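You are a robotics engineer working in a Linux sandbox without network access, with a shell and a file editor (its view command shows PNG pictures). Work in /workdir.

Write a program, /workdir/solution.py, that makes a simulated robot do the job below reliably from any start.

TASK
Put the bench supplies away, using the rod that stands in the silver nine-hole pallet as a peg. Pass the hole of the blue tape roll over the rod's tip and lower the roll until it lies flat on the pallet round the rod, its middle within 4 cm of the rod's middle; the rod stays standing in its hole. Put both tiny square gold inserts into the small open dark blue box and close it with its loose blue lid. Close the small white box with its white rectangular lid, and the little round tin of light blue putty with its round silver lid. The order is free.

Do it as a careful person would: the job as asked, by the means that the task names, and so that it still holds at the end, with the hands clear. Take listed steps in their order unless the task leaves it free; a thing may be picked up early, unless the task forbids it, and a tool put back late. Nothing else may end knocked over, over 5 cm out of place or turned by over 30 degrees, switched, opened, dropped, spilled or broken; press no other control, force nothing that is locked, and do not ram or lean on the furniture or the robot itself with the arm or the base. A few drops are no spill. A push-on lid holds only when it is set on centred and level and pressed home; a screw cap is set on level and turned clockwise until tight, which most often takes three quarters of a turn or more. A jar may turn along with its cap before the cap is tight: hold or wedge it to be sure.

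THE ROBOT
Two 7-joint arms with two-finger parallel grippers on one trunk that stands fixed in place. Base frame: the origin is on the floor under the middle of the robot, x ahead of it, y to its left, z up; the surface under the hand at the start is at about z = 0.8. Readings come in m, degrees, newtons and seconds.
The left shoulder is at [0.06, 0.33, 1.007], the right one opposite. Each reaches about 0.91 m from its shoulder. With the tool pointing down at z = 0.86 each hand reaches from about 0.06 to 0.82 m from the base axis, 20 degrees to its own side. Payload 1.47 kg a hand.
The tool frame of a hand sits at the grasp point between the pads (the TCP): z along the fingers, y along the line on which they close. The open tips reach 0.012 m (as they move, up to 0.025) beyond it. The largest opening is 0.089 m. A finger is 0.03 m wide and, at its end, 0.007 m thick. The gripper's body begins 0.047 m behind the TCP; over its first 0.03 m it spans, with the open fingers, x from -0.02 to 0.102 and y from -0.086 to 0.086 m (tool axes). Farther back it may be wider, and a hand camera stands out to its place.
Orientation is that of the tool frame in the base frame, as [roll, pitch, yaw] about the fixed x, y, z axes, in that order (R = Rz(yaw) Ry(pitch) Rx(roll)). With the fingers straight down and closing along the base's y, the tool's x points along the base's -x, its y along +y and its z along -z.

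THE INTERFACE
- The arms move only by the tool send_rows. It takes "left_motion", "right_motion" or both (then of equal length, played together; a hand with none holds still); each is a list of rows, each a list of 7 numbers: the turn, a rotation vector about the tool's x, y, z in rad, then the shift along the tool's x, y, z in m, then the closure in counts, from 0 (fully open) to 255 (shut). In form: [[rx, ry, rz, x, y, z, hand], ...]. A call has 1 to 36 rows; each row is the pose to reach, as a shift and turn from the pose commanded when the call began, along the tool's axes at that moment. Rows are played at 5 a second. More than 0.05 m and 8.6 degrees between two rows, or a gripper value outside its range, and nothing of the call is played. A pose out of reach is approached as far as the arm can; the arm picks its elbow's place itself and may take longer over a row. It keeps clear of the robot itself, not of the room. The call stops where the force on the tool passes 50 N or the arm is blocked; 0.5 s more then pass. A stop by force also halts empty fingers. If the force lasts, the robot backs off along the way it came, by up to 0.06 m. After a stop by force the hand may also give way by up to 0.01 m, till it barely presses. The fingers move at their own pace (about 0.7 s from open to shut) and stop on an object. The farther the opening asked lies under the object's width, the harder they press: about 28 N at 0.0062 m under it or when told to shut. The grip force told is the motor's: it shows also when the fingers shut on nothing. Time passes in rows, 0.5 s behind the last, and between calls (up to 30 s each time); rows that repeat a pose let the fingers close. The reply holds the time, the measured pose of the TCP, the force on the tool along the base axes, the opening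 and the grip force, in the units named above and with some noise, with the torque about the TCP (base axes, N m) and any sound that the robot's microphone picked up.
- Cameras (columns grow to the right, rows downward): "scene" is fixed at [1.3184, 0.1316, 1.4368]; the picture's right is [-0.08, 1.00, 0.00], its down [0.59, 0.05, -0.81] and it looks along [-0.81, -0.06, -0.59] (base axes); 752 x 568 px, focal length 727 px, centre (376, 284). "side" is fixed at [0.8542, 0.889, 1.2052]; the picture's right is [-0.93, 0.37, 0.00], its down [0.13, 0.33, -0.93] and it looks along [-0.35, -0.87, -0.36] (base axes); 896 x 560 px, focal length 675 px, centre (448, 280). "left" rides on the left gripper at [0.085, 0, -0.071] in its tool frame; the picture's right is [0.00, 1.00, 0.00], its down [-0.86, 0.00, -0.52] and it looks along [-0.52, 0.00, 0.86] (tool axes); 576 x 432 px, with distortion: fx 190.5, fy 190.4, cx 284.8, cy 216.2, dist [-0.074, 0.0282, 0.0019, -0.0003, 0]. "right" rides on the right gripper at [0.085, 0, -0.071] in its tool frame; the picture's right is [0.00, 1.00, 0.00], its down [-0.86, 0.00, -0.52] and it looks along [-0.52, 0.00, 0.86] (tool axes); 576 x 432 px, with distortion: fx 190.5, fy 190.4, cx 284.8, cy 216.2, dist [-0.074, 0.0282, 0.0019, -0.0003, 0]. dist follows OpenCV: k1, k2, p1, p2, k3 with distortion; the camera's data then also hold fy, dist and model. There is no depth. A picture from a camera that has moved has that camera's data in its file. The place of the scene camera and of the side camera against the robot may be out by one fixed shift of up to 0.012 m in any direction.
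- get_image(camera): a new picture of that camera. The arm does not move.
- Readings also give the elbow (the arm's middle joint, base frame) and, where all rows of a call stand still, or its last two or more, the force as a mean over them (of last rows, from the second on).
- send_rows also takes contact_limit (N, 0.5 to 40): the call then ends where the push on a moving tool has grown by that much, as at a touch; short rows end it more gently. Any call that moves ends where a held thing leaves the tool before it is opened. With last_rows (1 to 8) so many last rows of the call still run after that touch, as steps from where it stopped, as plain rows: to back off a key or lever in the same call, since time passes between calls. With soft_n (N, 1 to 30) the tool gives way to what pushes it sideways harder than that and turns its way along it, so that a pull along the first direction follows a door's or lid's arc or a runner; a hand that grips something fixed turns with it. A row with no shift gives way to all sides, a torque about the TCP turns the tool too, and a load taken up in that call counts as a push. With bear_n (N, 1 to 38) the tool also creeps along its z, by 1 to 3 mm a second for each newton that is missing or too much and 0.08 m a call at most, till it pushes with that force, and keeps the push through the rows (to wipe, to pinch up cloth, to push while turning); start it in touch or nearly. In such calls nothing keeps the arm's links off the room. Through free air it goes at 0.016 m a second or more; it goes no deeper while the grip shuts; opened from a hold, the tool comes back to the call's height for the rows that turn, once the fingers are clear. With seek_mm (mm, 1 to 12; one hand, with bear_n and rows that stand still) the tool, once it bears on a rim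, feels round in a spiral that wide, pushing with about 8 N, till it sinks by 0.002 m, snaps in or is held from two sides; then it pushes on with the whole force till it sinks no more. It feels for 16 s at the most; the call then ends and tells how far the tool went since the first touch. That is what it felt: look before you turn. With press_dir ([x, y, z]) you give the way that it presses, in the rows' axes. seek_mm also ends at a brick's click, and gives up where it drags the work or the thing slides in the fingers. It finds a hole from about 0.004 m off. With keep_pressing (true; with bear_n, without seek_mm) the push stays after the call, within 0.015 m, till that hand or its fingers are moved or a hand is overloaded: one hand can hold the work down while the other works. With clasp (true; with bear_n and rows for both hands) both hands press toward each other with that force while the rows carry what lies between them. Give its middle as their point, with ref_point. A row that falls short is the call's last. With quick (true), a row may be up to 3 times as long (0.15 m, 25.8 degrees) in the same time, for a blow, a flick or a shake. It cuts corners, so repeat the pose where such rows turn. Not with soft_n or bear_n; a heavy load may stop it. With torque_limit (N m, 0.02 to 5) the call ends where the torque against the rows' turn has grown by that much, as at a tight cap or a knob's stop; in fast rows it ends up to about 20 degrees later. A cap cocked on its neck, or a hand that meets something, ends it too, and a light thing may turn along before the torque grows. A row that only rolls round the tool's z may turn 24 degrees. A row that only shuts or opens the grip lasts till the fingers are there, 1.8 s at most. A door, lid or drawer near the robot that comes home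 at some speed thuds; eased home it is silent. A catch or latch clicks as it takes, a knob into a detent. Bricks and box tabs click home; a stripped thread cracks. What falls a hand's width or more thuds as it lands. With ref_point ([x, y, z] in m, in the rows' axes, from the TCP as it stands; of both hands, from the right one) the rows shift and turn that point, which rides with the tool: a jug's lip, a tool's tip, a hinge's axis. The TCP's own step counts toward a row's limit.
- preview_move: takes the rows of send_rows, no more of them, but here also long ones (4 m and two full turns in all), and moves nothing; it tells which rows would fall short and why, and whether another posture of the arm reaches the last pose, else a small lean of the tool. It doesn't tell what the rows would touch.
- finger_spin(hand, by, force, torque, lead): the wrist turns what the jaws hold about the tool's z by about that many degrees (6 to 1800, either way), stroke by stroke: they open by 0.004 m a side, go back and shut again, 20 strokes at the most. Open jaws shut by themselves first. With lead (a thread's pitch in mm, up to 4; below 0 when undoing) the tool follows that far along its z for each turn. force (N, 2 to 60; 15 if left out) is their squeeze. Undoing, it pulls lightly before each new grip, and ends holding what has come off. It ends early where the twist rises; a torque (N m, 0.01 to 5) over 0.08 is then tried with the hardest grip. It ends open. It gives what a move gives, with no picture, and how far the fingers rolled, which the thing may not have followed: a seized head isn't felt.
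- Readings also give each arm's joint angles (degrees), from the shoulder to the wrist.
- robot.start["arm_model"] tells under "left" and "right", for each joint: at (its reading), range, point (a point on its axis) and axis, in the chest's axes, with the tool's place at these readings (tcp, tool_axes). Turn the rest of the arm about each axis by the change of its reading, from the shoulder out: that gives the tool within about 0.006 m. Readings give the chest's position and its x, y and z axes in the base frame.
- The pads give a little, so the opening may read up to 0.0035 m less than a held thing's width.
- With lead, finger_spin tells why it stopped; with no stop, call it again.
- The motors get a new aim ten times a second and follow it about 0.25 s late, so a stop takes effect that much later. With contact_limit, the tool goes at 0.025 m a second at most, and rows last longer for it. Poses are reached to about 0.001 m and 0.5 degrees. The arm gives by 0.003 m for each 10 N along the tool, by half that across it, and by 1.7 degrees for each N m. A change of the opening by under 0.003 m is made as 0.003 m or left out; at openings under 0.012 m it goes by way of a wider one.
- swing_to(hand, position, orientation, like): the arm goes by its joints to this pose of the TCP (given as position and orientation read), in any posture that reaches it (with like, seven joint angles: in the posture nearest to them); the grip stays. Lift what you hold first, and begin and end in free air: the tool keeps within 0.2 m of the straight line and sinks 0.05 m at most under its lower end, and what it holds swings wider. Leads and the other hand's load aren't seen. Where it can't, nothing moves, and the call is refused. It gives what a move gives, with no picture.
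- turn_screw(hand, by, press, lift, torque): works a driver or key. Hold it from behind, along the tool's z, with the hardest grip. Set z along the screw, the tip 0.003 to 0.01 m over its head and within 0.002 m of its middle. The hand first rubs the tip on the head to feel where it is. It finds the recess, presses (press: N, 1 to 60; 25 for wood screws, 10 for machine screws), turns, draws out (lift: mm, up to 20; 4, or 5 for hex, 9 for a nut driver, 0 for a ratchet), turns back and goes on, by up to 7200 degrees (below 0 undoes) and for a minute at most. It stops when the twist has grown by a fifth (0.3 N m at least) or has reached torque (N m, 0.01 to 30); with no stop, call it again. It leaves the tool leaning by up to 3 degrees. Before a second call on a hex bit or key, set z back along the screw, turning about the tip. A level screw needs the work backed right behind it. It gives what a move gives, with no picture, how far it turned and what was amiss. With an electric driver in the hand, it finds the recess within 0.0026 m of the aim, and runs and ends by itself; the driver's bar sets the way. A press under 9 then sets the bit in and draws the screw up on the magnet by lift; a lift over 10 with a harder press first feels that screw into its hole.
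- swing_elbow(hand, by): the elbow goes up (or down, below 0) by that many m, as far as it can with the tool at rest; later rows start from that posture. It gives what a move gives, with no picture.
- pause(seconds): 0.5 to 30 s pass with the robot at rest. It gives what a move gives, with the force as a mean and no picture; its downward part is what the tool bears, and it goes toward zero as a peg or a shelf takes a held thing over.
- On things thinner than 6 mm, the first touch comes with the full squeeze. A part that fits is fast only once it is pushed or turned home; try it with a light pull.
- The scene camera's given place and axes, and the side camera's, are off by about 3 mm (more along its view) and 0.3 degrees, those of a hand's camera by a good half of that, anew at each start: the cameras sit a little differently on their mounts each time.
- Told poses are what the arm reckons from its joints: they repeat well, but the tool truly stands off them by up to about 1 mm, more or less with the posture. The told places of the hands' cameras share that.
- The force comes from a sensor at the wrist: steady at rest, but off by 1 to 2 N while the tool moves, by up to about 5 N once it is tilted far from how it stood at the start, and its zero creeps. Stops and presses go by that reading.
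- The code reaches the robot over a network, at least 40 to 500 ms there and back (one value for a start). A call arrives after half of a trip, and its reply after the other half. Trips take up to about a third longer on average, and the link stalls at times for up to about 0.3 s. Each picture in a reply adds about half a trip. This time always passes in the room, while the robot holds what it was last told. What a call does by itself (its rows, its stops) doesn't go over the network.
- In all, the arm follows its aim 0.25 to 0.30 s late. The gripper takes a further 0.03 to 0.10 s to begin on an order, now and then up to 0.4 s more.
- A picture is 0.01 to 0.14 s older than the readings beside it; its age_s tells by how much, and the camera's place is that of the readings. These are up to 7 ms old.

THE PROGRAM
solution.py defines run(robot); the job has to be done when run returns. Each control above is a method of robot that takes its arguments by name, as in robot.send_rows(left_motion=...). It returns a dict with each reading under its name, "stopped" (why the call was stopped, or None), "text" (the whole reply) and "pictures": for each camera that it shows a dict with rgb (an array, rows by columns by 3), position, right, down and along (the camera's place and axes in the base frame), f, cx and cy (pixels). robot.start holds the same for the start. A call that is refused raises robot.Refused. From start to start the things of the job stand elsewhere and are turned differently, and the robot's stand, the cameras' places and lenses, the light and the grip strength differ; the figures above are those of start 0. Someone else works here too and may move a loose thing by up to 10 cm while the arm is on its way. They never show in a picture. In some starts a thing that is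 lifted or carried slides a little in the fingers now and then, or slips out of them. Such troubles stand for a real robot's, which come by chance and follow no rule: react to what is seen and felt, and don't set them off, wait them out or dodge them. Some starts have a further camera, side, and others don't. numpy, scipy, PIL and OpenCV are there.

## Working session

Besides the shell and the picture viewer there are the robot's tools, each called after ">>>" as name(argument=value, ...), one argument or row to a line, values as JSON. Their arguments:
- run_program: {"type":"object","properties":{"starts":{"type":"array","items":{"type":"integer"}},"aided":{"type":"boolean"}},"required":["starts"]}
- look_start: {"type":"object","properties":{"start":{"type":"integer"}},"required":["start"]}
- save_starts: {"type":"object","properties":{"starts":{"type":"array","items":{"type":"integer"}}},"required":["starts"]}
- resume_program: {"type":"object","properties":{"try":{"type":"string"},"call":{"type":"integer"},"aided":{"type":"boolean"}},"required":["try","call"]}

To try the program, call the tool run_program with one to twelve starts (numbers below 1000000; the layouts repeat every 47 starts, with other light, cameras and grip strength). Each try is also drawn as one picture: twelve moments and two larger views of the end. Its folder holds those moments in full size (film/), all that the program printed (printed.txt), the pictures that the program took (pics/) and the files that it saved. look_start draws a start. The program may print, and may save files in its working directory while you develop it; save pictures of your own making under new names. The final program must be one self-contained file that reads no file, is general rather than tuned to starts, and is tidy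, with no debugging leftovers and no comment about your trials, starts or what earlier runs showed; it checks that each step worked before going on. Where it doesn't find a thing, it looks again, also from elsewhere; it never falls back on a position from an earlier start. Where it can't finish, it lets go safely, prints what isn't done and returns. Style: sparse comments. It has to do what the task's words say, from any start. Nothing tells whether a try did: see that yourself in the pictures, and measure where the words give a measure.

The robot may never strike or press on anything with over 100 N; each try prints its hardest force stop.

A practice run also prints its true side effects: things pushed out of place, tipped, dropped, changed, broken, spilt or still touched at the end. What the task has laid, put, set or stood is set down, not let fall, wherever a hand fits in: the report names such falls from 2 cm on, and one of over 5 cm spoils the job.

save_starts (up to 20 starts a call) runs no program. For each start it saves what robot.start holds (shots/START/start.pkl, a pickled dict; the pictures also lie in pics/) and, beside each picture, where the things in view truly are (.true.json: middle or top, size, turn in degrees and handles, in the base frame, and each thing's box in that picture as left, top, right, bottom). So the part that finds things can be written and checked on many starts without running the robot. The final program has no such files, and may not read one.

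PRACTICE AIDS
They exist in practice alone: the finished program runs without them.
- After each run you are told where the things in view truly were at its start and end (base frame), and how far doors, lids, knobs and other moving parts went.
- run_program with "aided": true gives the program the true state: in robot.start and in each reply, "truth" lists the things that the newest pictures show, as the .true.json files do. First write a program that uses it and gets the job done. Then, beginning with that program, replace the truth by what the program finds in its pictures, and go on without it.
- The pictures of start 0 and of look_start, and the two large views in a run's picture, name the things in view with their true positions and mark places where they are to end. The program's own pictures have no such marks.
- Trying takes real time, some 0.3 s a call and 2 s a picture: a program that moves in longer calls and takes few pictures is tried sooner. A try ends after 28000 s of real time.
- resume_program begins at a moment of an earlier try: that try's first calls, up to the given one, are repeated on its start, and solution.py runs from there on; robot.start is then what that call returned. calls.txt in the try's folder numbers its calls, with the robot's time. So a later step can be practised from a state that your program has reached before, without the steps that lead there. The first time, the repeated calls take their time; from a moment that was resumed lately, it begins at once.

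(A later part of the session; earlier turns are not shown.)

```bash
cd /workdir && ls && wc -l src/*.py solution.py && cat src/vision.py
```

```text
al.py
build.py
crops.py
data.py
ed.py
el.py
elb.py
exp
ft.py
lay.py
lids.py
mont.py
pics
plan_test.py
reg.py
reg2.py
rt.py
runs
shots
showlog.py
sm.sh
solution.py
sq.py
src
src_v1
src_v2
start0
stats.py
summ.py
t1.py
t10.py
t11.py
t2.py
t3.py
t4.py
t5.py
t6.py
t7.py
t8.py
t9.py
v
vt.py
zoom.py
   211 src/arms.py
    65 src/dev.py
   805 src/job.py
   629 src/vision.py
  1710 solution.py
  3420 total
"""Put the bench supplies away: tape roll on the rod, inserts in their box, three lids on."""
from contextlib import suppress
from copy import copy
from dataclasses import dataclass, replace
from functools import cached_property, lru_cache, partial
from itertools import product

import cv2
import numpy as np
from scipy import ndimage
from scipy.spatial.transform import Rotation

BENCH = 0.8
UP = np.array([0.0, 0.0, 1.0])


# ---------------------------------------------------------------- geometry

def rotation(vector):
    return Rotation.from_rotvec(vector).as_matrix()


def rotation_vector(R):
    return Rotation.from_matrix(R).as_rotvec()


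def spin(degrees):
    c, s = np.cos(np.radians(degrees)), np.sin(np.radians(degrees))
    return np.array([[c, -s, 0], [s, c, 0], [0, 0, 1]])


def bearing(v):
    return np.degrees(np.arctan2(v[1], v[0]))


def nearest_angle(angle, to, period=360):
    return to + (angle - to + period / 2) % period - period / 2


def apart(a, b):
    return np.hypot(a[0] - b[0], a[1] - b[1])


def ramp(x, low, high):
    return np.clip((x - low) / (high - low), 0, 1)


def rectangle(width, length):
    return np.array([[1, 1], [-1, 1], [-1, -1], [1, -1]]) * [width / 2, length / 2]


def circle(diameter, corners=48):
    a = np.arange(corners) * 2 * np.pi / corners
    return np.c_[np.cos(a), np.sin(a)] * diameter / 2


def raised(polygon, z):
    return np.c_[polygon, np.full(len(polygon), z)]


# ---------------------------------------------------------------- the things

@dataclass(frozen=True, eq=False)
class Kind:
    size: tuple
    tint: str
    period: int = 0     # the turn after which it looks the same; 0 if round
    wall: float = 0     # of a thing that is open at the top
    solid: bool = True  # whether its whole silhouette shows in its tint
    loops: tuple = ()   # further edges as (polygon, depth under the top), the tint to their left
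    sure: tuple = (0.6, 0.5)  # the least share of edges and of tint that a sighting needs

    @property
    def footprint(self):
        return rectangle(*self.size[:2]) if self.period else circle(self.size[0])


HOLES = np.array(list(product((-0.042, 0, 0.042), repeat=2)))
CORNERS = circle(0.03, 16) @ spin(11.25)[:2, :2]
PLATE = [CORNERS + 0.0553 * np.sign(CORNERS), *(circle(0.017, 8)[::-1] + hole for hole in HOLES)]

PALLET = Kind((0.14, 0.14, 0.065), "white", 90, solid=False, sure=(0.42, 0.72),
              loops=tuple((polygon, 0) for polygon in PLATE))
ROD = Kind((0.01, 0.01, 0.08), "white")
TAPE = Kind((0.112, 0.112, 0.025), "azure", wall=0.019, loops=((circle(0.082)[::-1], 0),))
BLUE_BOX = Kind((0.031, 0.047, 0.047), "navy", 180, 0.002,
                loops=((rectangle(0.027, 0.043)[::-1], 0),))
WHITE_BOX = Kind((0.031, 0.053, 0.044), "white", 180, 0.002,
                 loops=((rectangle(0.027, 0.049)[::-1], 0),))
TIN = Kind((0.038, 0.038, 0.011), "cyan", solid=False, loops=((circle(0.0385), 0),))
BLUE_LID = Kind((0.035, 0.051, 0.012), "navy", 180)
WHITE_LID = Kind((0.035, 0.057, 0.012), "white", 180)
TIN_LID = Kind((0.046, 0.046, 0.0064), "white", solid=False, sure=(0.56, 0.1),
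               loops=((circle(0.0456), 0.002), (circle(0.032, 32), 0)))
INSERT = Kind((0.0127, 0.0127, 0.0048), "gold", 90, solid=False, sure=(0.82, 0),
              loops=((rectangle(0.0124, 0.0124), 0),))

KINDS = {"pallet": PALLET, "tape roll": TAPE, "white box": WHITE_BOX, "blue box": BLUE_BOX,
         "putty tin": TIN, "white lid": WHITE_LID, "blue lid": BLUE_LID, "tin lid": TIN_LID,
         "first insert": INSERT, "second insert": INSERT}


@dataclass(frozen=True, eq=False)
class Thing:
    kind: Kind
    middle: np.ndarray
    axes: np.ndarray
    match: float = 0.0

    @classmethod
    def resting(cls, kind, xy, yaw=0.0, on=BENCH):
        return cls(kind, np.array([xy[0], xy[1], on + kind.size[2] / 2]), spin(yaw))

    @property
    def yaw(self):
        return bearing(self.axes[:, 0])

    @property
    def tilt(self):
        return round(np.degrees(np.arccos(np.clip(self.axes[2, 2], -1, 1))))

    @cached_property
    def corners(self):
        outline, half = self.kind.footprint, self.kind.size[2] / 2
        return np.r_[raised(outline, half), raised(outline, -half)] @ self.axes.T + self.middle

    @property
    def top(self):
        return self.corners[:, 2].max()

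    @property
    def bottom(self):
        return self.corners[:, 2].min()

    @property
    def flat_on_bench(self):
        return self.tilt == 0 and abs(self.bottom - BENCH) < 0.002

    def aside(self, points):
        """Level distance of points from the thing, below zero over or under it."""
        size = self.kind.size
        offset = abs((points - self.middle) @ spin(self.yaw)[:, :2])
        if self.kind.period:
            x, y = offset[..., 0] - size[0] / 2, offset[..., 1] - size[1] / 2
            distance = np.where((x > 0) & (y > 0), np.hypot(x, y), np.maximum(x, y))
        else:
            distance = np.hypot(offset[..., 0], offset[..., 1]) - size[0] / 2
        return np.maximum(distance, -distance - self.kind.wall) if self.kind.wall else distance

    def edges(self, eye, spacing=0.002):
        """Points and directions of the edges that show from the eye."""
        half = self.kind.size[2] / 2
        eye = (eye - self.middle) @ self.axes
        loops = [raised(polygon, half - depth) for polygon, depth in self.kind.loops]
        lines = [np.stack([loop, np.roll(loop, -1, 0)], 1) for loop in loops]
        if self.tilt > 60:
            lines = []
        if self.kind.solid or not lines:
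            a = self.kind.footprint
            b = np.roll(a, -1, 0)
            side = (((b - a)[:, ::-1] * [1, -1] * (eye[:2] - a)).sum(1) > 0).astype(int)
            for p, q, sense in ((raised(a, half), raised(b, half), int(eye[2] > half) - side),
                                (raised(a, -half), raised(b, -half), side - int(eye[2] < -half)),
                                (raised(a, half), raised(a, -half), side - np.roll(side, 1))):
                lines += [np.stack([p, q], 1)[sense > 0], np.stack([q, p], 1)[sense < 0]]
        start, end = np.concatenate(lines).transpose(1, 0, 2)
        length = np.linalg.norm(end - start, axis=1)
        count = np.maximum(np.round(length / spacing).astype(int) - 1, 1)
        line = np.repeat(np.arange(len(count)), count)
        share = (np.arange(len(line)) - (np.cumsum(count) - count)[line] + 1) / (count[line] + 1)
        points = start[line] + (end - start)[line] * share[:, None]
        directions = ((end - start) / length[:, None])[line]
        return points @ self.axes.T + self.middle, directions @ self.axes.T


# ---------------------------------------------------------------- the gripper's shape

def finger_reach(gap):
    """How far the tips stand beyond the TCP; they swing on 55 mm links."""
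    return np.sqrt(0.055 ** 2 - (gap / 2 - 0.009) ** 2) - 0.03


def gripper_blocks(gap):
    """Lowest and highest corner of each block in the tool frame: fingers, palm, the rest."""
    tip, pad = finger_reach(gap), gap / 2
    finger = np.array([[[-0.016, pad, tip - 0.042], [0.016, pad + 0.007, tip]],
                       [[-0.009, pad, tip - 0.042], [0.009, pad + 0.013, tip - 0.008]],
                       [[-0.016, pad, tip - 0.06], [0.016, pad + 0.02, tip - 0.034]],
                       [[-0.012, pad, tip - 0.075], [0.012, pad + 0.042, tip - 0.048]]])
    body = np.array([[[-0.022, -0.055, -0.077], [0.022, 0.055, -0.047]],
                     [[-0.042, -0.055, -0.15], [0.042, 0.055, -0.077]],
                     [[0.04, -0.017, -0.11], [0.103, 0.017, -0.06]],
                     [[-0.065, -0.018, -0.125], [-0.03, 0.018, -0.078]],
                     [[-0.125, -0.055, -0.3], [0.05, 0.055, -0.195]]])
    return np.r_[finger, finger * [1, -1, 1], body]


@lru_cache(maxsize=None)
def gripper_points(gap, spacing=0.011):
    """Points on the faces of the gripper that can come lowest."""
    points = []
    for low, high in gripper_blocks(gap):
        step = spacing / 5 if high[2] == finger_reach(gap) else spacing
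        counts = np.ceil(abs(high - low) / step).astype(int) + 1
        grid = np.array(list(product(*map(np.linspace, low, high, counts))))
        points.append(grid[(grid[:, 0] == low[0]) | (grid[:, 2] == high[2])])
    return np.concatenate(points)


def clearance(points, things):
    return min((np.maximum(thing.aside(points), points[:, 2] - thing.top).min()
                for thing in things), default=1.0)


def lift_needed(points, things, margin, floor=BENCH, over=None):
    """How far the points must rise to stay over the floor and a margin away from the things."""
    level = np.full(points.shape[:-1], floor)
    for thing in things:
        near = thing.aside(points) < margin
        level[near] = np.maximum(level[near], thing.top + (over or margin))
    return (level - points[..., 2]).max(-1)


# ---------------------------------------------------------------- seeing

CELL = 0.003
_M = []  # DEV
EDGE_COLOURS = {"white": (0.33, 0.33, 0.33), "navy": (-0.8, -0.8, 1.6), "azure": (-1.2, 0, 1.2),
                "cyan": (0, 0.5, 0.5), "gold": (1.3, 0.7, -1.5)}


class View:
    """A picture in units of the bench's grey, with the camera that took it."""

    def __init__(self, picture, mount=None):
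        self.picture = picture
        self.on_hand = mount is not None
        self.mount = mount if self.on_hand else np.zeros(6)
        self.told_axes = np.array([picture["right"], picture["down"], picture["along"]]).T
        rgb = np.asarray(picture["rgb"], np.float32)
        rows = len(rgb)
        part = rgb[:rows // 2] if self.on_hand else rgb[rows // 3:]
        part = part[::4, ::4].reshape(-1, 3)
        level = part.mean(1)
        grey = part[(np.ptp(part, axis=1) < 0.35 * level) & (level > 15) & (level < 140)]
        grey = np.median(grey, axis=0) if len(grey) > 50 else np.full(3, 70, np.float32)
        self.image = np.minimum(rgb / grey, 255 / grey.max())
        self.clear = np.zeros(rgb.shape[:2], np.float32)
        self.clear[3:-3, 3:-3] = 1
        self.cache = {}

    @property
    def eye(self):
        return self.picture["position"] + self.told_axes @ self.mount[:3]

    @property
    def axes(self):
        return self.told_axes @ rotation(self.mount[3:])

    def project(self, points):
        p = self.picture
        c = (points - self.eye) @ self.axes
        depth = np.maximum(c[..., 2], 0.3 * np.hypot(c[..., 0], c[..., 1]) + 1e-6)
        x, y = c[..., 0] / depth, c[..., 1] / depth
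        k1, k2, p1, p2, k3 = p.get("dist", np.zeros(5))
        r2 = x * x + y * y
        s = 1 + r2 * (k1 + r2 * (k2 + r2 * k3))
        u = x * s + 2 * p1 * x * y + p2 * (r2 + 2 * x * x)
        v = y * s + 2 * p2 * x * y + p1 * (r2 + 2 * y * y)
        return np.stack([p["f"] * u + p["cx"], p.get("fy", p["f"]) * v + p["cy"]], -1) - 0.5

    def hide(self, points):
        hull = cv2.convexHull(np.round(self.project(points)).astype(np.int32))
        cv2.fillConvexPoly(self.clear, hull, 0)

    def hide_thing(self, thing, down_to=np.inf):
        corners = thing.middle + 1.08 * (thing.corners - thing.middle)
        if thing.kind is not TAPE:
            self.hide(np.r_[corners, np.minimum(corners, [np.inf, np.inf, down_to])])
            return
        inner = (thing.corners - thing.middle) @ thing.axes * [0.62, 0.62, 1]
        rims = np.r_[corners, inner @ thing.axes.T + thing.middle].reshape(4, -1, 3)
        for k in range(rims.shape[1]):
            self.hide(np.r_[rims[:, k - 1], rims[:, k]])

    def without(self, things, over=BENCH):
        """The same view, less the things that stand higher than a level."""
        view = copy(self)
        view.clear = self.clear.copy()
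        for thing in things:
            if thing.top > over + 0.003:
                view.hide_thing(thing, BENCH)
        return view

    def shows(self, points):
        return sample(self.clear, self.project(points))

    def channel(self, tint):
        if ("channel", tint) not in self.cache:
            self.cache["channel", tint] = self.image @ np.float32(EDGE_COLOURS[tint])
        return self.cache["channel", tint]

    def slopes(self, tint):
        if ("slopes", tint) not in self.cache:
            down, right = np.gradient(blur(self.channel(tint), 0.8))
            norm = np.sqrt(down ** 2 + right ** 2 + 0.12 ** 2)
            self.cache["slopes", tint] = np.dstack([right / norm, down / norm])
        return self.cache["slopes", tint]

    def tinted(self, tint):
        """How well each pixel has this colour, from 0 to 1."""
        if ("tinted", tint) not in self.cache:
            r, g, b = cv2.split(blur(self.image, 0.7))
            most = np.maximum(np.maximum(r, g), b) + 0.15
            red, blue = (r - g) / most, (b - g) / most
            self.cache["tinted", tint] = {
                "white": lambda: ramp(np.minimum(r, b), 1.2, 2.2) * ramp(abs(red - blue), 0.3, 0.2),
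                "navy": lambda: ramp(blue, 0.3, 0.45),
                "azure": lambda: ramp(blue, 0.15, 0.25) * ramp(blue, 0.52, 0.44) * ramp(b, 1, 1.5),
                "cyan": lambda: ramp(-red, 0.17, 0.25) * ramp(g, 1.2, 1.8),
                "gold": lambda: ramp(-blue, 0.12, 0.28) * ramp(-blue - 1.4 * red, 0, 0.08),
            }[tint]()
        return self.cache["tinted", tint]

    def hole_share(self, pallet):
        """The share of the holes that are hidden, or darker than the plate round them."""
        rings = HOLES[:, None] + np.r_[circle(0.009, 8), circle(0.028, 8)]
        points = raised(rings.reshape(-1, 2), PALLET.size[2] / 2) @ pallet.axes.T + pallet.middle
        light = sample(self.channel("white"), self.project(points)).reshape(-1, 2, 8)
        darker = light[:, 0].mean(1) < 0.85 * np.percentile(light[:, 1], 30, axis=1)
        return np.mean(darker | (self.shows(points).reshape(-1, 16).min(1) < 1))

    def tint_share(self, thing):
        kind = thing.kind
        if kind is PALLET:
            return self.hole_share(thing)
        ring = kind.footprint * (1 - kind.wall / kind.size[0] * 0.8 if kind.wall else 0.7)
        ring = raised(np.r_[ring, (ring + np.roll(ring, 1, 0)) / 2], kind.size[2] / 2)
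        points = ring @ thing.axes.T + thing.middle
        return np.average(sample(self.tinted(kind.tint), self.project(points)),
                          weights=self.shows(points) + 1e-6)

    def outline(self, thing, spacing=0.002):
        """The thing's edge points, their pixels, and the normals that lead out of its tint."""
        points, directions = thing.edges(self.eye, spacing)
        pixels, ahead = self.project(np.stack([points, points + 1e-4 * directions]))
        along = ahead - pixels
        along /= np.linalg.norm(along, axis=1, keepdims=True) + 1e-12
        return points, pixels, along[:, ::-1] * [-1, 1]


def blur(image, sigma):
    return cv2.GaussianBlur(image, (0, 0), sigma)


def disc(diameter):
    return cv2.getStructuringElement(cv2.MORPH_ELLIPSE, (int(diameter / CELL) | 1,) * 2)


def sample(image, pixels):
    grid = pixels.astype(np.float32).reshape(-1, pixels.shape[-2], 2)
    values = cv2.remap(image, grid, None, cv2.INTER_LINEAR)
    return values.reshape(pixels.shape[:-1] + image.shape[2:])


def measure_edges(view, thing, span):
    """Offsets in pixels from the thing's outline to the picture's edges, and their Jacobian.

    Columns: shift and turn of the thing, swelling of its edges, shift and turn of the camera."""
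    points, pixels, normals = view.outline(thing)
    shown = sample(view.clear, pixels) > 0.99
    if shown.sum() < 4:
        return np.zeros(0), np.zeros(0), np.zeros((0, 13))
    points, pixels, normals = points[shown], pixels[shown], normals[shown]
    steps = np.arange(-span - 1.5, span + 1.6, 0.25)
    line = pixels[:, None] + steps[:, None] * normals[:, None]
    beside = (normals[:, ::-1] * [-1, 1])[:, None]
    profile = np.mean([sample(view.channel(thing.kind.tint), line + k * beside)
                       for k in (-0.8, 0, 0.8)], axis=0)
    drop = -4 * ndimage.gaussian_filter1d(profile, 2.2, axis=1, order=1, mode="nearest")
    peak = (drop > np.roll(drop, 1, 1)) & (drop >= np.roll(drop, -1, 1)) & (abs(steps) <= span)
    merit = peak * np.minimum(drop, 0.3 + 0.3 * drop) / (1 + (steps / span) ** 2)
    index, best = np.arange(len(drop)), np.clip(merit.argmax(1), 1, len(steps) - 2)
    before, at, after = (drop[index, best + k] for k in (-1, 0, 1))
    offset = steps[best] + 0.125 * (after - before) / np.maximum(2 * at - before - after, 1e-6)
    strength = ramp(at, 0.04, 0.16) * peak[index, best]
    moved = view.project(points + 1e-5 * np.eye(3)[:, None])
    pull = ((moved - pixels) * normals).sum(-1).T / 1e-5
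    jacobian = np.c_[pull, np.cross(points - thing.middle, pull), np.ones(len(pull)),
                     -pull @ view.axes, -np.cross(points - view.eye, pull) @ view.axes]
    return np.where(strength > 0, offset, 0), strength, jacobian


ON_BENCH = (0.02, 0.02, 0.0003, 1e-5, 1e-5, 0.5)


def refine(thing, views, give=ON_BENCH, frame=np.eye(3), spans=(6, 4, 3, 2, 2)):
    """Fit the pose to the edges; give is the expected error in each shift and turn of frame."""
    if not thing.kind.period:
        give = (*give[:5], 1e-5)
    both = np.kron(np.eye(2), frame)
    prior = np.eye(7) / 0.3 ** 2
    prior[:6, :6] = both @ np.diag(np.power(give, -2.0)) @ both.T
    state, fitted = np.zeros(7), thing
    for span in spans:
        offset, strength, jacobian = map(np.concatenate, zip(
            *(measure_edges(view, fitted, span) for view in views)))
        if len(offset) < 8:
            return replace(thing, match=0.0)
        jacobian, step = jacobian[:, :7], np.zeros(7)
        offset = offset - state[6]
        for scale in (0.7, 0.4, 0.25, 0.2):
            weight = strength / (1 + ((offset - jacobian @ step) / (scale * span)) ** 2) / 0.5 ** 2
            step = np.linalg.solve(jacobian.T * weight @ jacobian + prior,
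                                   jacobian.T @ (weight * offset) - prior @ state)
        state += step
        match = np.mean(strength * ramp(abs(offset - jacobian @ step), 1.6, 0.8))
        fitted = Thing(thing.kind, thing.middle + state[:3],
                       rotation(state[3:6]) @ thing.axes, match)
    return fitted


def refit_held(load, view, axes):
    """A gripped thing can slide along the pads and turn between them."""
    sag = 0.05 if load.kind is TAPE else 1e-5
    firm = refine(load, [view], (0.002, 0.002, 0.0003 + sag / 20, sag, 0.003, 1e-5), axes)
    stayed = np.linalg.norm(firm.middle - load.middle) < 0.0015 + sag / 10
    if stayed and firm.match > 0.9:
        return firm
    fits = [(firm.match + (0.08 if stayed else -0.03), firm)]
    for drop, turn in product((0, 0.004, 0.008, -0.004), (0, 0.2, -0.2, 0.4, -0.4)):
        guess = Thing(load.kind, load.middle - drop * UP, rotation(turn * axes[:, 1]) @ load.axes)
        fit = refine(guess, [view], (0.004, 0.002, 0.003, sag, 0.1, 1e-5), axes)
        fits.append((fit.match - 8 * abs(drop) - 0.25 * abs(fit.axes[2] - load.axes[2]).sum(), fit))
    best = max(fits, key=lambda pair: pair[0])[1]
    if best is not firm or best.match < 0.5: note("   refit", firm.match, stayed, "->", best.match, (best.middle - load.middle) @ axes, np.degrees(rotation_vector(best.axes @ load.axes.T) @ axes))  # DEV
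    return best if best.match > 0.42 else replace(load, match=0.0)


def colour_patches(kind, views, plane):
    """How well the views agree on a patch of the kind's colour and size, all over the plane."""
    width = np.mean(kind.size[:2]) / CELL
    total, weight = 0, 0.5
    for view in views:
        pixels = view.project(plane)
        shown = sample(view.clear, pixels) * (1 if view.on_hand else 0.5)
        patch = sample(view.tinted(kind.tint), pixels)
        if kind.wall:
            patch = cv2.morphologyEx(patch * (shown > 0), cv2.MORPH_CLOSE, disc(kind.size[0]))
        total, weight = total + shown * patch, weight + shown
    return blur(total / weight, 0.3 * width) - blur(total / weight, 0.7 * width)


def hole_patterns(views, plane):
    """How well the views show the pallet's nine dark holes, all over the plane."""
    total = 0
    for view in views:
        pixels = view.project(plane)
        light = np.log(sample(view.channel("white"), pixels) + 0.3)
        dips = cv2.morphologyEx(light, cv2.MORPH_BLACKHAT, disc(0.027))
        dark = np.clip(8 * (blur(dips, 1.6) - blur(dips, 3.5)), -1, 1) * sample(view.clear, pixels)
        best = 0
        for turn in range(0, 90, 6):
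            holes = np.round(HOLES @ spin(turn)[:2, :2] / CELL).astype(int)
            best = np.maximum(best, sum(np.roll(dark, hole, (0, 1)) for hole in holes) / len(holes))
        total = total + blur(best ** 4, 1)
    return np.sqrt(total)


def likely_spots(guess, views, radius, count):
    kind, centre = guess.kind, guess.middle
    extent = radius + 0.02 + kind.size[1]
    x, y = np.meshgrid(*(centre[:2, None] + np.arange(-extent, extent, CELL)))
    height = guess.top if kind is PALLET else centre[2] + 0.3 * kind.size[2]
    plane = np.dstack([x, y, np.full_like(x, height)])
    merit = hole_patterns(views, plane) if kind is PALLET else colour_patches(kind, views, plane)
    peak = merit == ndimage.maximum_filter(merit, int(0.3 * sum(kind.size[:2]) / CELL) + 3)
    peak &= (merit > 0.015) & (np.hypot(x - centre[0], y - centre[1]) < radius)
    _M[:] = np.sort(merit[peak])[::-1][:count]  # DEV
    return raised(plane[peak][np.argsort(-merit[peak])[:count], :2], centre[2])


def best_overlay(guess, views):
    """Slide and turn the guess to where its outline lies best on the edges of all views."""
    kind, cell = guess.kind, 0.002
    side = np.arange(-9, 10) * cell
    shifts = raised(np.array(list(product(side, side))), 0)
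    period = 360 if guess.tilt else kind.period or 1
    turns = np.arange(0, period, np.clip(0.3 / kind.size[1], 8 if guess.tilt else 3, 10))
    poses = [replace(guess, axes=spin(turn) @ guess.axes) for turn in turns]
    total, weight = np.zeros((len(poses), len(side), len(side))), 0.3
    for view in views:
        shown = view.shows(guess.corners).mean() * (1 if view.on_hand else 0.5)
        if shown < 0.3:
            continue
        slide = view.project(guess.middle + shifts) - view.project(guess.middle)
        field, scores = view.slopes(kind.tint) * view.clear[..., None], []
        for pose in poses:
            _, pixels, normals = view.outline(pose, max(0.003, kind.size[1] / 12))
            slopes = sample(field, pixels + slide[:, None])
            scores.append(slopes.reshape(len(slide), -1) @ -normals.ravel() / len(normals))
        scores = np.reshape(scores, total.shape)
        slack = 3 if view.on_hand else 13
        total += shown * (0.8 * ndimage.maximum_filter(scores, (1, slack, slack)) + 0.2 * scores)
        weight += shown
    turn, shift = divmod(total.argmax(), len(shifts))
    return replace(poses[turn], middle=guess.middle + shifts[shift], match=total.max() / weight)


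def search(guess, views, radius, count=6):
    """Candidates around the guess that lie as high and as level as it does, the best first."""
    found = [best_overlay(replace(guess, middle=spot), views)
             for spot in likely_spots(guess, views, radius, count)]
    return sorted(found, key=lambda thing: -thing.match)


def confirm(guess, views, share=0.3):
    """The guess fitted in the nearest view that plainly shows that share of it, or None."""
    for view in sorted(views, key=lambda view: np.linalg.norm(view.eye - guess.middle)):
        if view.on_hand and apart(view.eye, guess.middle) < 0.33:
            fitted = refine(guess, [view])
            shown = sample(view.clear, view.outline(fitted)[1])
            edges, tint = guess.kind.sure
            if (shown.sum() > share * min(len(shown), 130)
                    and fitted.match > edges and view.tint_share(fitted) >= tint):
                return replace(fitted, middle=np.r_[fitted.middle[:2], guess.middle[2]])
    return None


def fit_all_round(guess, views):
    """The guess fitted in all the views at once; its match is low unless they show it plainly."""
    fitted = refine(guess, views, (0.02, 0.02, 1e-5, 1e-5, 1e-5, 0.5) if guess.flat_on_bench
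                    else (0.01, 0.01, 0.004, 0.1, 0.1, 0.3))
    shown = np.array([sample(view.clear, view.outline(fitted)[1]).mean() for view in views])
    tint = shown @ [view.tint_share(fitted) for view in views] / (shown.sum() + 1e-6)
    plain = ramp(shown.sum(), 0.2, 1.2) * (tint >= 0.6 * guess.kind.sure[1])
    return replace(fitted, match=fitted.match * plain)


def fallen_fits(kind, views, place, others):
    """Merit and pose of each way in which a thing may have come to rest around the place."""
    flat, axes = Thing.resting(kind, place), np.eye(3)[:1 + kind.period // 180]
    ways = [(0, flat, 0.25, 3), (-0.25, Thing.resting(kind, place, on=BENCH + 0.022), 0.2, 2)]
    for tilt, axis in product((18, 32, 46, 59, 74, 90), axes):
        turned = replace(flat, axes=rotation(np.radians(tilt) * axis))
        leaning = replace(turned, middle=turned.middle + (BENCH - turned.bottom) * UP)
        ways.append((-0.25, leaning, 0.2, 2))
    for other, turn in product(others, (0 * UP, *0.35 * axes)):
        if apart(other.middle, place) < 0.25 and other.kind.size[0] > 0.02:
            perched = replace(Thing.resting(kind, other.middle, on=other.top), axes=rotation(turn))
            ways.append((-0.1, perched, 0.75 * other.kind.size[1], 1))
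    views = [view.without([other for other in others if other.kind is kind]) for view in views]
    for bonus, way, radius, count in ways:
        shown = [view.without(others, way.top - kind.size[2]) for view in views]
        for guess in search(way, shown, radius, count):
            fitted = fit_all_round(guess, shown)
            if fitted.match > max(kind.sure[0], 0.45 - bonus):
                yield fitted.match + bonus, fitted


def gold_inside(box, view):
    """The share of the box's floor that shows gold."""
    half = np.array(box.kind.size) / 2 - 0.004
    floor = np.array(list(product(*np.linspace(-half[:2], half[:2], 20).T, [0.002 - half[2]])))
    pixels = view.project(floor @ box.axes.T + box.middle)
    red, _, blue = sample(blur(view.image, 1.2), pixels).T
    return np.mean(red > 0.9 * blue + 0.02)


MOUNT_GIVE = np.array([0.002] * 3 + [0.004] * 3)


def calibrate(mount, things, views):
    """Correct a hand camera's mount, in place, so that its views agree on where things lie."""
    things = list(things)
    give = np.r_[MOUNT_GIVE, np.tile([0.02, 0.02, 0.5, 0.3], len(things))]
    swell = np.zeros(len(things))
    for span in (5, 4, 3, 2, 2):
        offsets, weights, rows = [], [], []
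        for (k, thing), view in product(enumerate(things), views):
            offset, strength, jacobian = measure_edges(view, thing, span)
            if len(offset) and strength.mean() > 0.6:
                row = np.zeros((len(offset), len(give)))
                row[:, :6] = jacobian[:, 7:]
                row[:, 6 + 4 * k:10 + 4 * k] = jacobian[:, [0, 1, 5, 6]]
                rows.append(row)
                offsets.append(offset - swell[k])
                weights.append(strength * min(1, 30 / len(offset)))
        if not rows:
            break
        offset, strength, jacobian = map(np.concatenate, (offsets, weights, rows))
        step, known = np.zeros(len(give)), np.r_[mount, np.zeros(len(give) - 6)]
        for scale in (0.7, 0.4, 0.25, 0.2):
            weight = strength / (1 + ((offset - jacobian @ step) / (scale * span)) ** 2) / 0.5 ** 2
            step = np.linalg.solve(jacobian.T * weight @ jacobian + np.diag(give ** -2.0),
                                   jacobian.T @ (weight * offset) - known / give ** 2)
        mount += step[:6]
        for k, (x, y, turn, more) in enumerate(step[6:].reshape(-1, 4)):
            swell[k] += more
            things[k] = replace(things[k], middle=things[k].middle + [x, y, 0],
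                                axes=rotation(turn * UP) @ things[k].axes)


def rod_in(pallet, hole):
    return Thing.resting(ROD, pallet.middle + pallet.axes[:, :2] @ hole, on=pallet.top)


def rod_contrast(rod, views):
    """How clearly the views show two upright edges where the rod would stand."""
    line = rod.middle + np.outer(np.linspace(-0.03, 0.035, 30), UP)
    total, weight = 0, 1
    for view in views:
        across = np.cross(rod.middle - view.eye, UP)
        across /= np.linalg.norm(across)
        band = line + np.linspace(-0.009, 0.009, 19)[:, None, None] * across
        profile = np.log(sample(view.channel("white"), view.project(band)) + 0.3)
        steps = abs(ndimage.uniform_filter1d(profile[2:] - profile[:-2], 7, axis=1))
        both = np.minimum(steps[:7].max(0), steps[-7:].max(0))
        shown = view.shows(line) * min(np.linalg.norm(np.ptp(view.project(line), axis=0)), 40)
        total, weight = total + shown @ np.minimum(both, 0.5), weight + shown.sum()
    return total / weight / 0.5


def rod_seat(pallet, views):
    """The pallet's turn and the hole that the rod stands in, if the views show that plainly."""
    contrasts = [rod_contrast(rod_in(pallet, hole), views) for hole in HOLES]
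    second, first = sorted(contrasts)[-2:]
    note("   contrast", first, second)  # DEV
    return (pallet.yaw, HOLES[np.argmax(contrasts)]) if first > max(0.33, 1.6 * second) else None
```

```bash
cd /workdir && cat src/arms.py src/dev.py build.py
```

```text
# ---------------------------------------------------------------- the arms

UPRIGHT = [0, -20, 0, 108, 0, 92, 0]  # joint angles with the elbow over the shoulder
CAMERA = np.array([0.085, 0.0, -0.071])
GAPS = (0, 0.008, 0.0141, 0.0189, 0.0368, 0.0541, 0.072, 0.0888)
CLOSURES = (255, 230, 215, 200, 150, 100, 50, 0)


class Trouble(Exception):
    """A step went wrong and has to be begun again."""


def tool_axes(heading, lean, roll=180.0):
    return Rotation.from_euler("xyz", [roll, -lean, heading], degrees=True).as_matrix()


@dataclass(frozen=True, eq=False)
class Pose:
    """The camera's side of the hand points along heading, and the fingers lean that way."""
    position: np.ndarray
    heading: float
    lean: float
    roll: float = 180.0

    @classmethod
    def bringing(cls, offset, point, heading, lean):
        """The pose that brings a point of the tool frame to a point of the room."""
        return cls(point - tool_axes(heading, lean) @ offset, heading, lean)

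    @cached_property
    def axes(self):
        return tool_axes(self.heading, self.lean, self.roll)

    @property
    def wrist(self):
        return self.position - 0.247 * self.axes[:, 2]

    @property
    def numbers(self):
        return np.r_[self.position, self.heading, self.lean]

    def shifted(self, by):
        return Pose(self.position + by, self.heading, self.lean)

    def lifted(self, by):
        return self.shifted(by * UP)

    def to_room(self, points):
        return points @ self.axes.T + self.position

    def carry(self, held):
        return replace(held, middle=self.to_room(held.middle), axes=self.axes @ held.axes)

    def take(self, thing):
        return replace(thing, middle=(thing.middle - self.position) @ self.axes,
                       axes=self.axes.T @ thing.axes)

    def steps_to(self, other, step):
        change = other.numbers - self.numbers
        count = int(max(np.linalg.norm(change[:3]) / step, np.linalg.norm(change[3:]) / 7.8)) + 1
        rows = np.linspace(self.numbers, other.numbers, count + 1)[1:]
        return [Pose(row[:3], *row[3:]) for row in rows]

    def near(self, other, distance, angle):
        change = other.numbers - self.numbers
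        return np.linalg.norm(change[:3]) < distance and np.linalg.norm(change[3:]) < angle


class Arm:
    def __init__(self, robot, readings, name):
        self.robot, self.readings, self.name = robot, readings, name
        self.side = 1 if name == "left" else -1
        self.shoulder = readings["chest position"] + np.array([0.06, 0.33 * self.side, 0])
        self.rest = Pose(np.array([0.42, 0.33 * self.side, 1.14]), 0, 0)
        self.rightmost = 0  # the azimuth up to which the room is known to be free
        self.unreached = []
        self.mount = np.zeros(6)
        self.opening = GAPS[-1]
        self.held = None

    def read(self, key):
        return self.readings[f"{self.name}_{key}"]

    @property
    def pose(self):
        position = np.array(self.read("position"))
        roll, pitch, yaw = self.read("orientation")
        forearm = bearing(position - self.read("elbow"))
        unwound = forearm + self.side * self.read("joint angles")[6]
        return Pose(position, nearest_angle(yaw, unwound), -pitch, roll)

    @property
    def gripping(self):
        return self.opening == 0 and self.read("finger_gap") > 0.003

    def azimuth(self, point):
        return bearing(point - self.shoulder)

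    def stretch(self, pose):
        """Distance from the shoulder to the end of the forearm."""
        along, span = pose.axes[:, 2], pose.wrist - self.shoulder
        return np.hypot(span @ along, np.linalg.norm(np.cross(span, along)) - 0.076)

    def overhang(self, pose):
        """Degrees by which the forearm, which bows out to the right, leaves the free room."""
        elbow = (pose.position - 0.6 * pose.axes[:, 2] - self.shoulder) @ spin(self.rightmost)
        swung = -140 * elbow[1] * ramp(pose.lean, 24, 42)
        return max(self.rightmost + 4 - self.azimuth(pose.wrist), swung, 0)

    def strain(self, pose, limit=0.638):
        """A cost that grows toward the limits of the arm."""
        stretch, twist = self.stretch(pose), pose.heading - self.azimuth(pose.position)
        sway = np.sin(np.radians(pose.lean)) * np.sin(np.radians(twist))
        radius = apart(pose.wrist, self.shoulder)
        if not 0.19 < stretch < limit or radius < 0.22 or abs(twist) > 125:
            return np.inf
        return (3 * ramp(stretch, 0.59, 0.64) ** 2 + 2 * ramp(radius, 0.34, 0.22) ** 2
                + (twist / 110) ** 2 + (sway / 0.4) ** 2 + (self.overhang(pose) / 3) ** 2
                + 5 * sum(pose.near(goal, 0.12, 15) for goal in self.unreached))

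    def rows(self, poses):
        here, closure = self.pose, np.interp(self.opening, GAPS, CLOSURES)
        return [np.r_[rotation_vector(here.axes.T @ pose.axes),
                      (pose.position - here.position) @ here.axes, closure].tolist()
                for pose in poses]

    def call(self, control, **arguments):
        reply = control(**arguments)
        self.readings.update(reply)
        if "left the tool" in str(reply["stopped"]):
            self.readings.update(self.robot.pause(seconds=1))
        if self.held and not self.gripping:
            raise Trouble("it slipped from the fingers")
        return reply

    def send(self, poses, **guard):
        return self.call(self.robot.send_rows, **{f"{self.name}_motion": self.rows(poses)}, **guard)

    def follow(self, poses, step=0.04):
        """Go through free air."""
        way = [pose for a, b in zip([self.pose, *poses], poses) for pose in a.steps_to(b, step)]
        arrived = all(self.glide(way[k:k + 20], 0.04) for k in range(0, len(way), 20))
        if not (arrived and (self.pose.near(way[-1], 0.003, 2) or self.glide(way[-1:], 0.015))):
            self.unreached.append(way[-1])
            raise Trouble(f"the {self.name} arm did not get there")

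    def glide(self, way, slack):
        reply = self.send(self.pose.steps_to(way[0], 0.048) + way[1:])
        if "leant on" in reply["text"] and self.overhang(self.pose):
            self.rightmost += 5
            return False
        return not reply["stopped"] and self.pose.near(way[-1], slack, 6)

    def move(self, pose, step=0.04):
        self.follow([pose], step)

    def feel(self, pose, step=0.005, force=3.0):
        """Go toward the pose until something is touched; tells whether it was."""
        way = self.pose.steps_to(pose, step)
        return any(self.send(way[k:k + 36], contact_limit=force)["stopped"]
                   for k in range(0, len(way), 36))

    def press(self, force, slide=0 * UP, **more):
        """Bear straight down, then slide along; tells whether something snapped home."""
        here = self.pose
        reply = self.send([here] * 5 + here.steps_to(here.shifted(slide), 0.003),
                          bear_n=force, press_dir=(-UP @ here.axes).tolist(), **more)
        push = max(self.read("wrist_force")[2], 0)
        eased = self.send([self.pose.lifted(0.0003 * push)])
        return "snap" in f"{reply.get('heard')} {eased.get('heard')}"

    def grip(self, opening):
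        self.opening, self.held = opening, None
        self.send([self.pose] * 2)

    def keep_elbow_up(self):
        elbow = (self.read("elbow") - self.shoulder) @ spin(self.azimuth(self.pose.position))
        if self.side * elbow[1] > 0.07:
            note("elbow", elbow)  # DEV
            with suppress(self.robot.Refused):
                self.call(self.robot.swing_elbow, hand=self.name, by=0.1)

    def swing_to_rest(self):
        """The hand is turned only inside the shoulder, where its camera has room to swing."""
        outboard = self.side * (self.pose.position - self.rest.position)[1]
        if outboard > 0 and abs(self.pose.heading) > 90:
            self.move(self.pose.shifted([0.05, -self.side * (outboard + 0.04), 0]))
        if self.call(self.robot.swing_to, hand=self.name, position=self.rest.position.tolist(),
                     orientation=[180, 0, 0], like=UPRIGHT)["stopped"]:
            raise Trouble(f"the {self.name} arm was stopped")

    def picture(self):
        self.call(self.robot.pause, seconds=0.5)
        return View(self.robot.get_image(camera=self.name)["pictures"][self.name], self.mount)

    def look(self):
        """A view without the hand and its load; the load's seat in the hand is measured anew."""
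        view, pose = self.picture(), self.pose
        if self.held:
            self.held = pose.take(refit_held(pose.carry(self.held), view, pose.axes))
            view.hide_thing(pose.carry(self.held))
        for block in gripper_blocks(self.read("finger_gap"))[:9]:
            view.hide(pose.to_room(np.array(list(product(*block.T)))))
        return view

    def body(self, spacing=0.011):
        """Points of the hand and its load in the tool frame."""
        points = gripper_points(round(max(self.read("finger_gap"), self.opening), 3), spacing)
        return np.r_[points, self.held.corners] if self.held else points


# ---- development only
import pickle, time, traceback
_LOG, _PICS, _STATE = [], [], {"t": 0, "n": 0, "truth": {}, "last": {}, "elbow": 0}
_ALL = []
_NAMES = {'masking tape': 'tape roll', 'aluminium rod pallet': 'pallet', 'insert box': 'blue box', 'label box': 'white box', 'putty tin': 'putty tin', 'putty tin lid': 'tin lid', 'insert box lid': 'blue lid', 'label box lid': 'white lid', 'carbide rod blank': 'rod', 'square carbide insert': 'insert'}
def _fmt(x):
    if isinstance(x, (float, np.floating)): return ('%.4f' % x).replace('0.', '.', 1) if abs(x) < 1 else '%.3f' % x if abs(x) < 1.5 else '%.1f' % x
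    if isinstance(x, (np.ndarray, list, tuple)): return '[' + ' '.join(map(_fmt, x)) + ']'
    return str(x)
def note(*a): _LOG.append('%3d %5.1f ' % (_STATE["n"], _STATE["t"]) + ' '.join(map(_fmt, a)))
def _true(name, near):
    c = _STATE["truth"].get('insert' if 'insert' in name else name)
    return min(c, key=lambda t: apart(t['centre'], near)) if c else None
def note_things(job, tag):
    out = []
    for n, t in [*job.things.items(), *(('rod', r) for r in job.rods[:1])]:
        u = _true(n, t.middle)
        out.append('%s %.2f' % (n, t.match) + (' %.0fmm' % (1000 * apart(u['centre'], t.middle)) if u else _fmt(t.middle[:2])))
    note(tag, '; '.join(out), 'MISSING' if len(job.things) < len(KINDS) else '')
def note_place(job, arm, target):
    load = arm.pose.carry(arm.held); name = next(n for n, k in KINDS.items() if k is load.kind)
    box = job.things[target]; a, b = _true(name, load.middle), _true(target, box.middle)
    if a and b:
        R = spin(arm.pose.heading)
        note('   err load', (load.middle - a['centre']) @ R, 'box', (box.middle - b['centre']) @ R, 'tilt', a['tilt'], float(np.degrees(np.arccos(min(1, load.axes[2, 2])))))
class _Robot:
    def __init__(s, robot):
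        s.r, s.start, s.Refused = robot, robot.start, robot.Refused
        s.take(robot.start)
    def take(s, rep):
        _STATE["t"] = rep.get('time_s', _STATE["t"])
        _STATE["last"].update({k: v for k, v in rep.items() if k not in ('pictures', 'text')})
        fresh = {}
        for t in rep.get('truth') or []:
            if t['name'] in _NAMES: fresh.setdefault(_NAMES[t['name']], []).append(t)
        if 'insert' in fresh: fresh['insert'] += _STATE["truth"].get('insert', [])[:40]
        _STATE["truth"].update(fresh)
        if 'right_elbow' in rep: _ALL.append((_STATE['n'], {k: v for k, v in rep.items() if k.startswith(('left_', 'right_'))}))
        if 'right_elbow' in rep: _STATE["elbow"] = min(_STATE["elbow"], rep['right_elbow'][1])
    def __getattr__(s, name):
        def call(**kw):
            rep = getattr(s.r, name)(**kw)
            _STATE["n"] += 1
            s.take(rep)
            if name == 'get_image': _PICS.append((_STATE["n"], kw['camera'], dict(_STATE["last"])))
            odd = {k: v for k, v in rep.items() if k not in s.start and not any(w in k for w in ('mean force', 'joints allow', 'taken', 'truth', 'stopped in row', 'heard', 'so far'))}
            if rep.get('heard', 'snap') != 'snap': odd['heard'] = rep['heard']
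            if odd or (rep.get('stopped') and 'as much as was asked' not in rep['stopped']): note('  >>', name, {k: v for k, v in kw.items() if k in ('bear_n', 'seek_mm')}, (rep.get('stopped') or '').split(';')[0][-40:], str(odd).replace('tool went since the first touch', 'went')[:200])
            return rep
        return call
_run, _print = run, print
def print(*a):
    note('PRINT', *a); _print(*a)
def run(robot):
    t0 = time.process_time()
    try:
        _run(_Robot(robot))
    except Exception:
        print(traceback.format_exc()[-700:])
    note('end cpu', time.process_time() - t0, 'elbow', _STATE["elbow"])
    open('notes.txt', 'w').write('\n'.join(_LOG) + '\n')
    pickle.dump(_ALL, open('all.pkl', 'wb'))
    pickle.dump(_PICS, open('looks.pkl', 'wb'))
import sys
final='final' in sys.argv
s=''.join(open(f'src/{p}.py').read() for p in ('vision','arms','job'))
if final: s=''.join(l for l in s.splitlines(True) if '# DEV' not in l)
else:
    s+=open('src/dev.py').read()
    for extra in sys.argv[1:]: s+=open(extra).read()
open('solution.py','w').write(s); compile(s,'solution.py','exec'); print(len(s.splitlines()),'lines')
```

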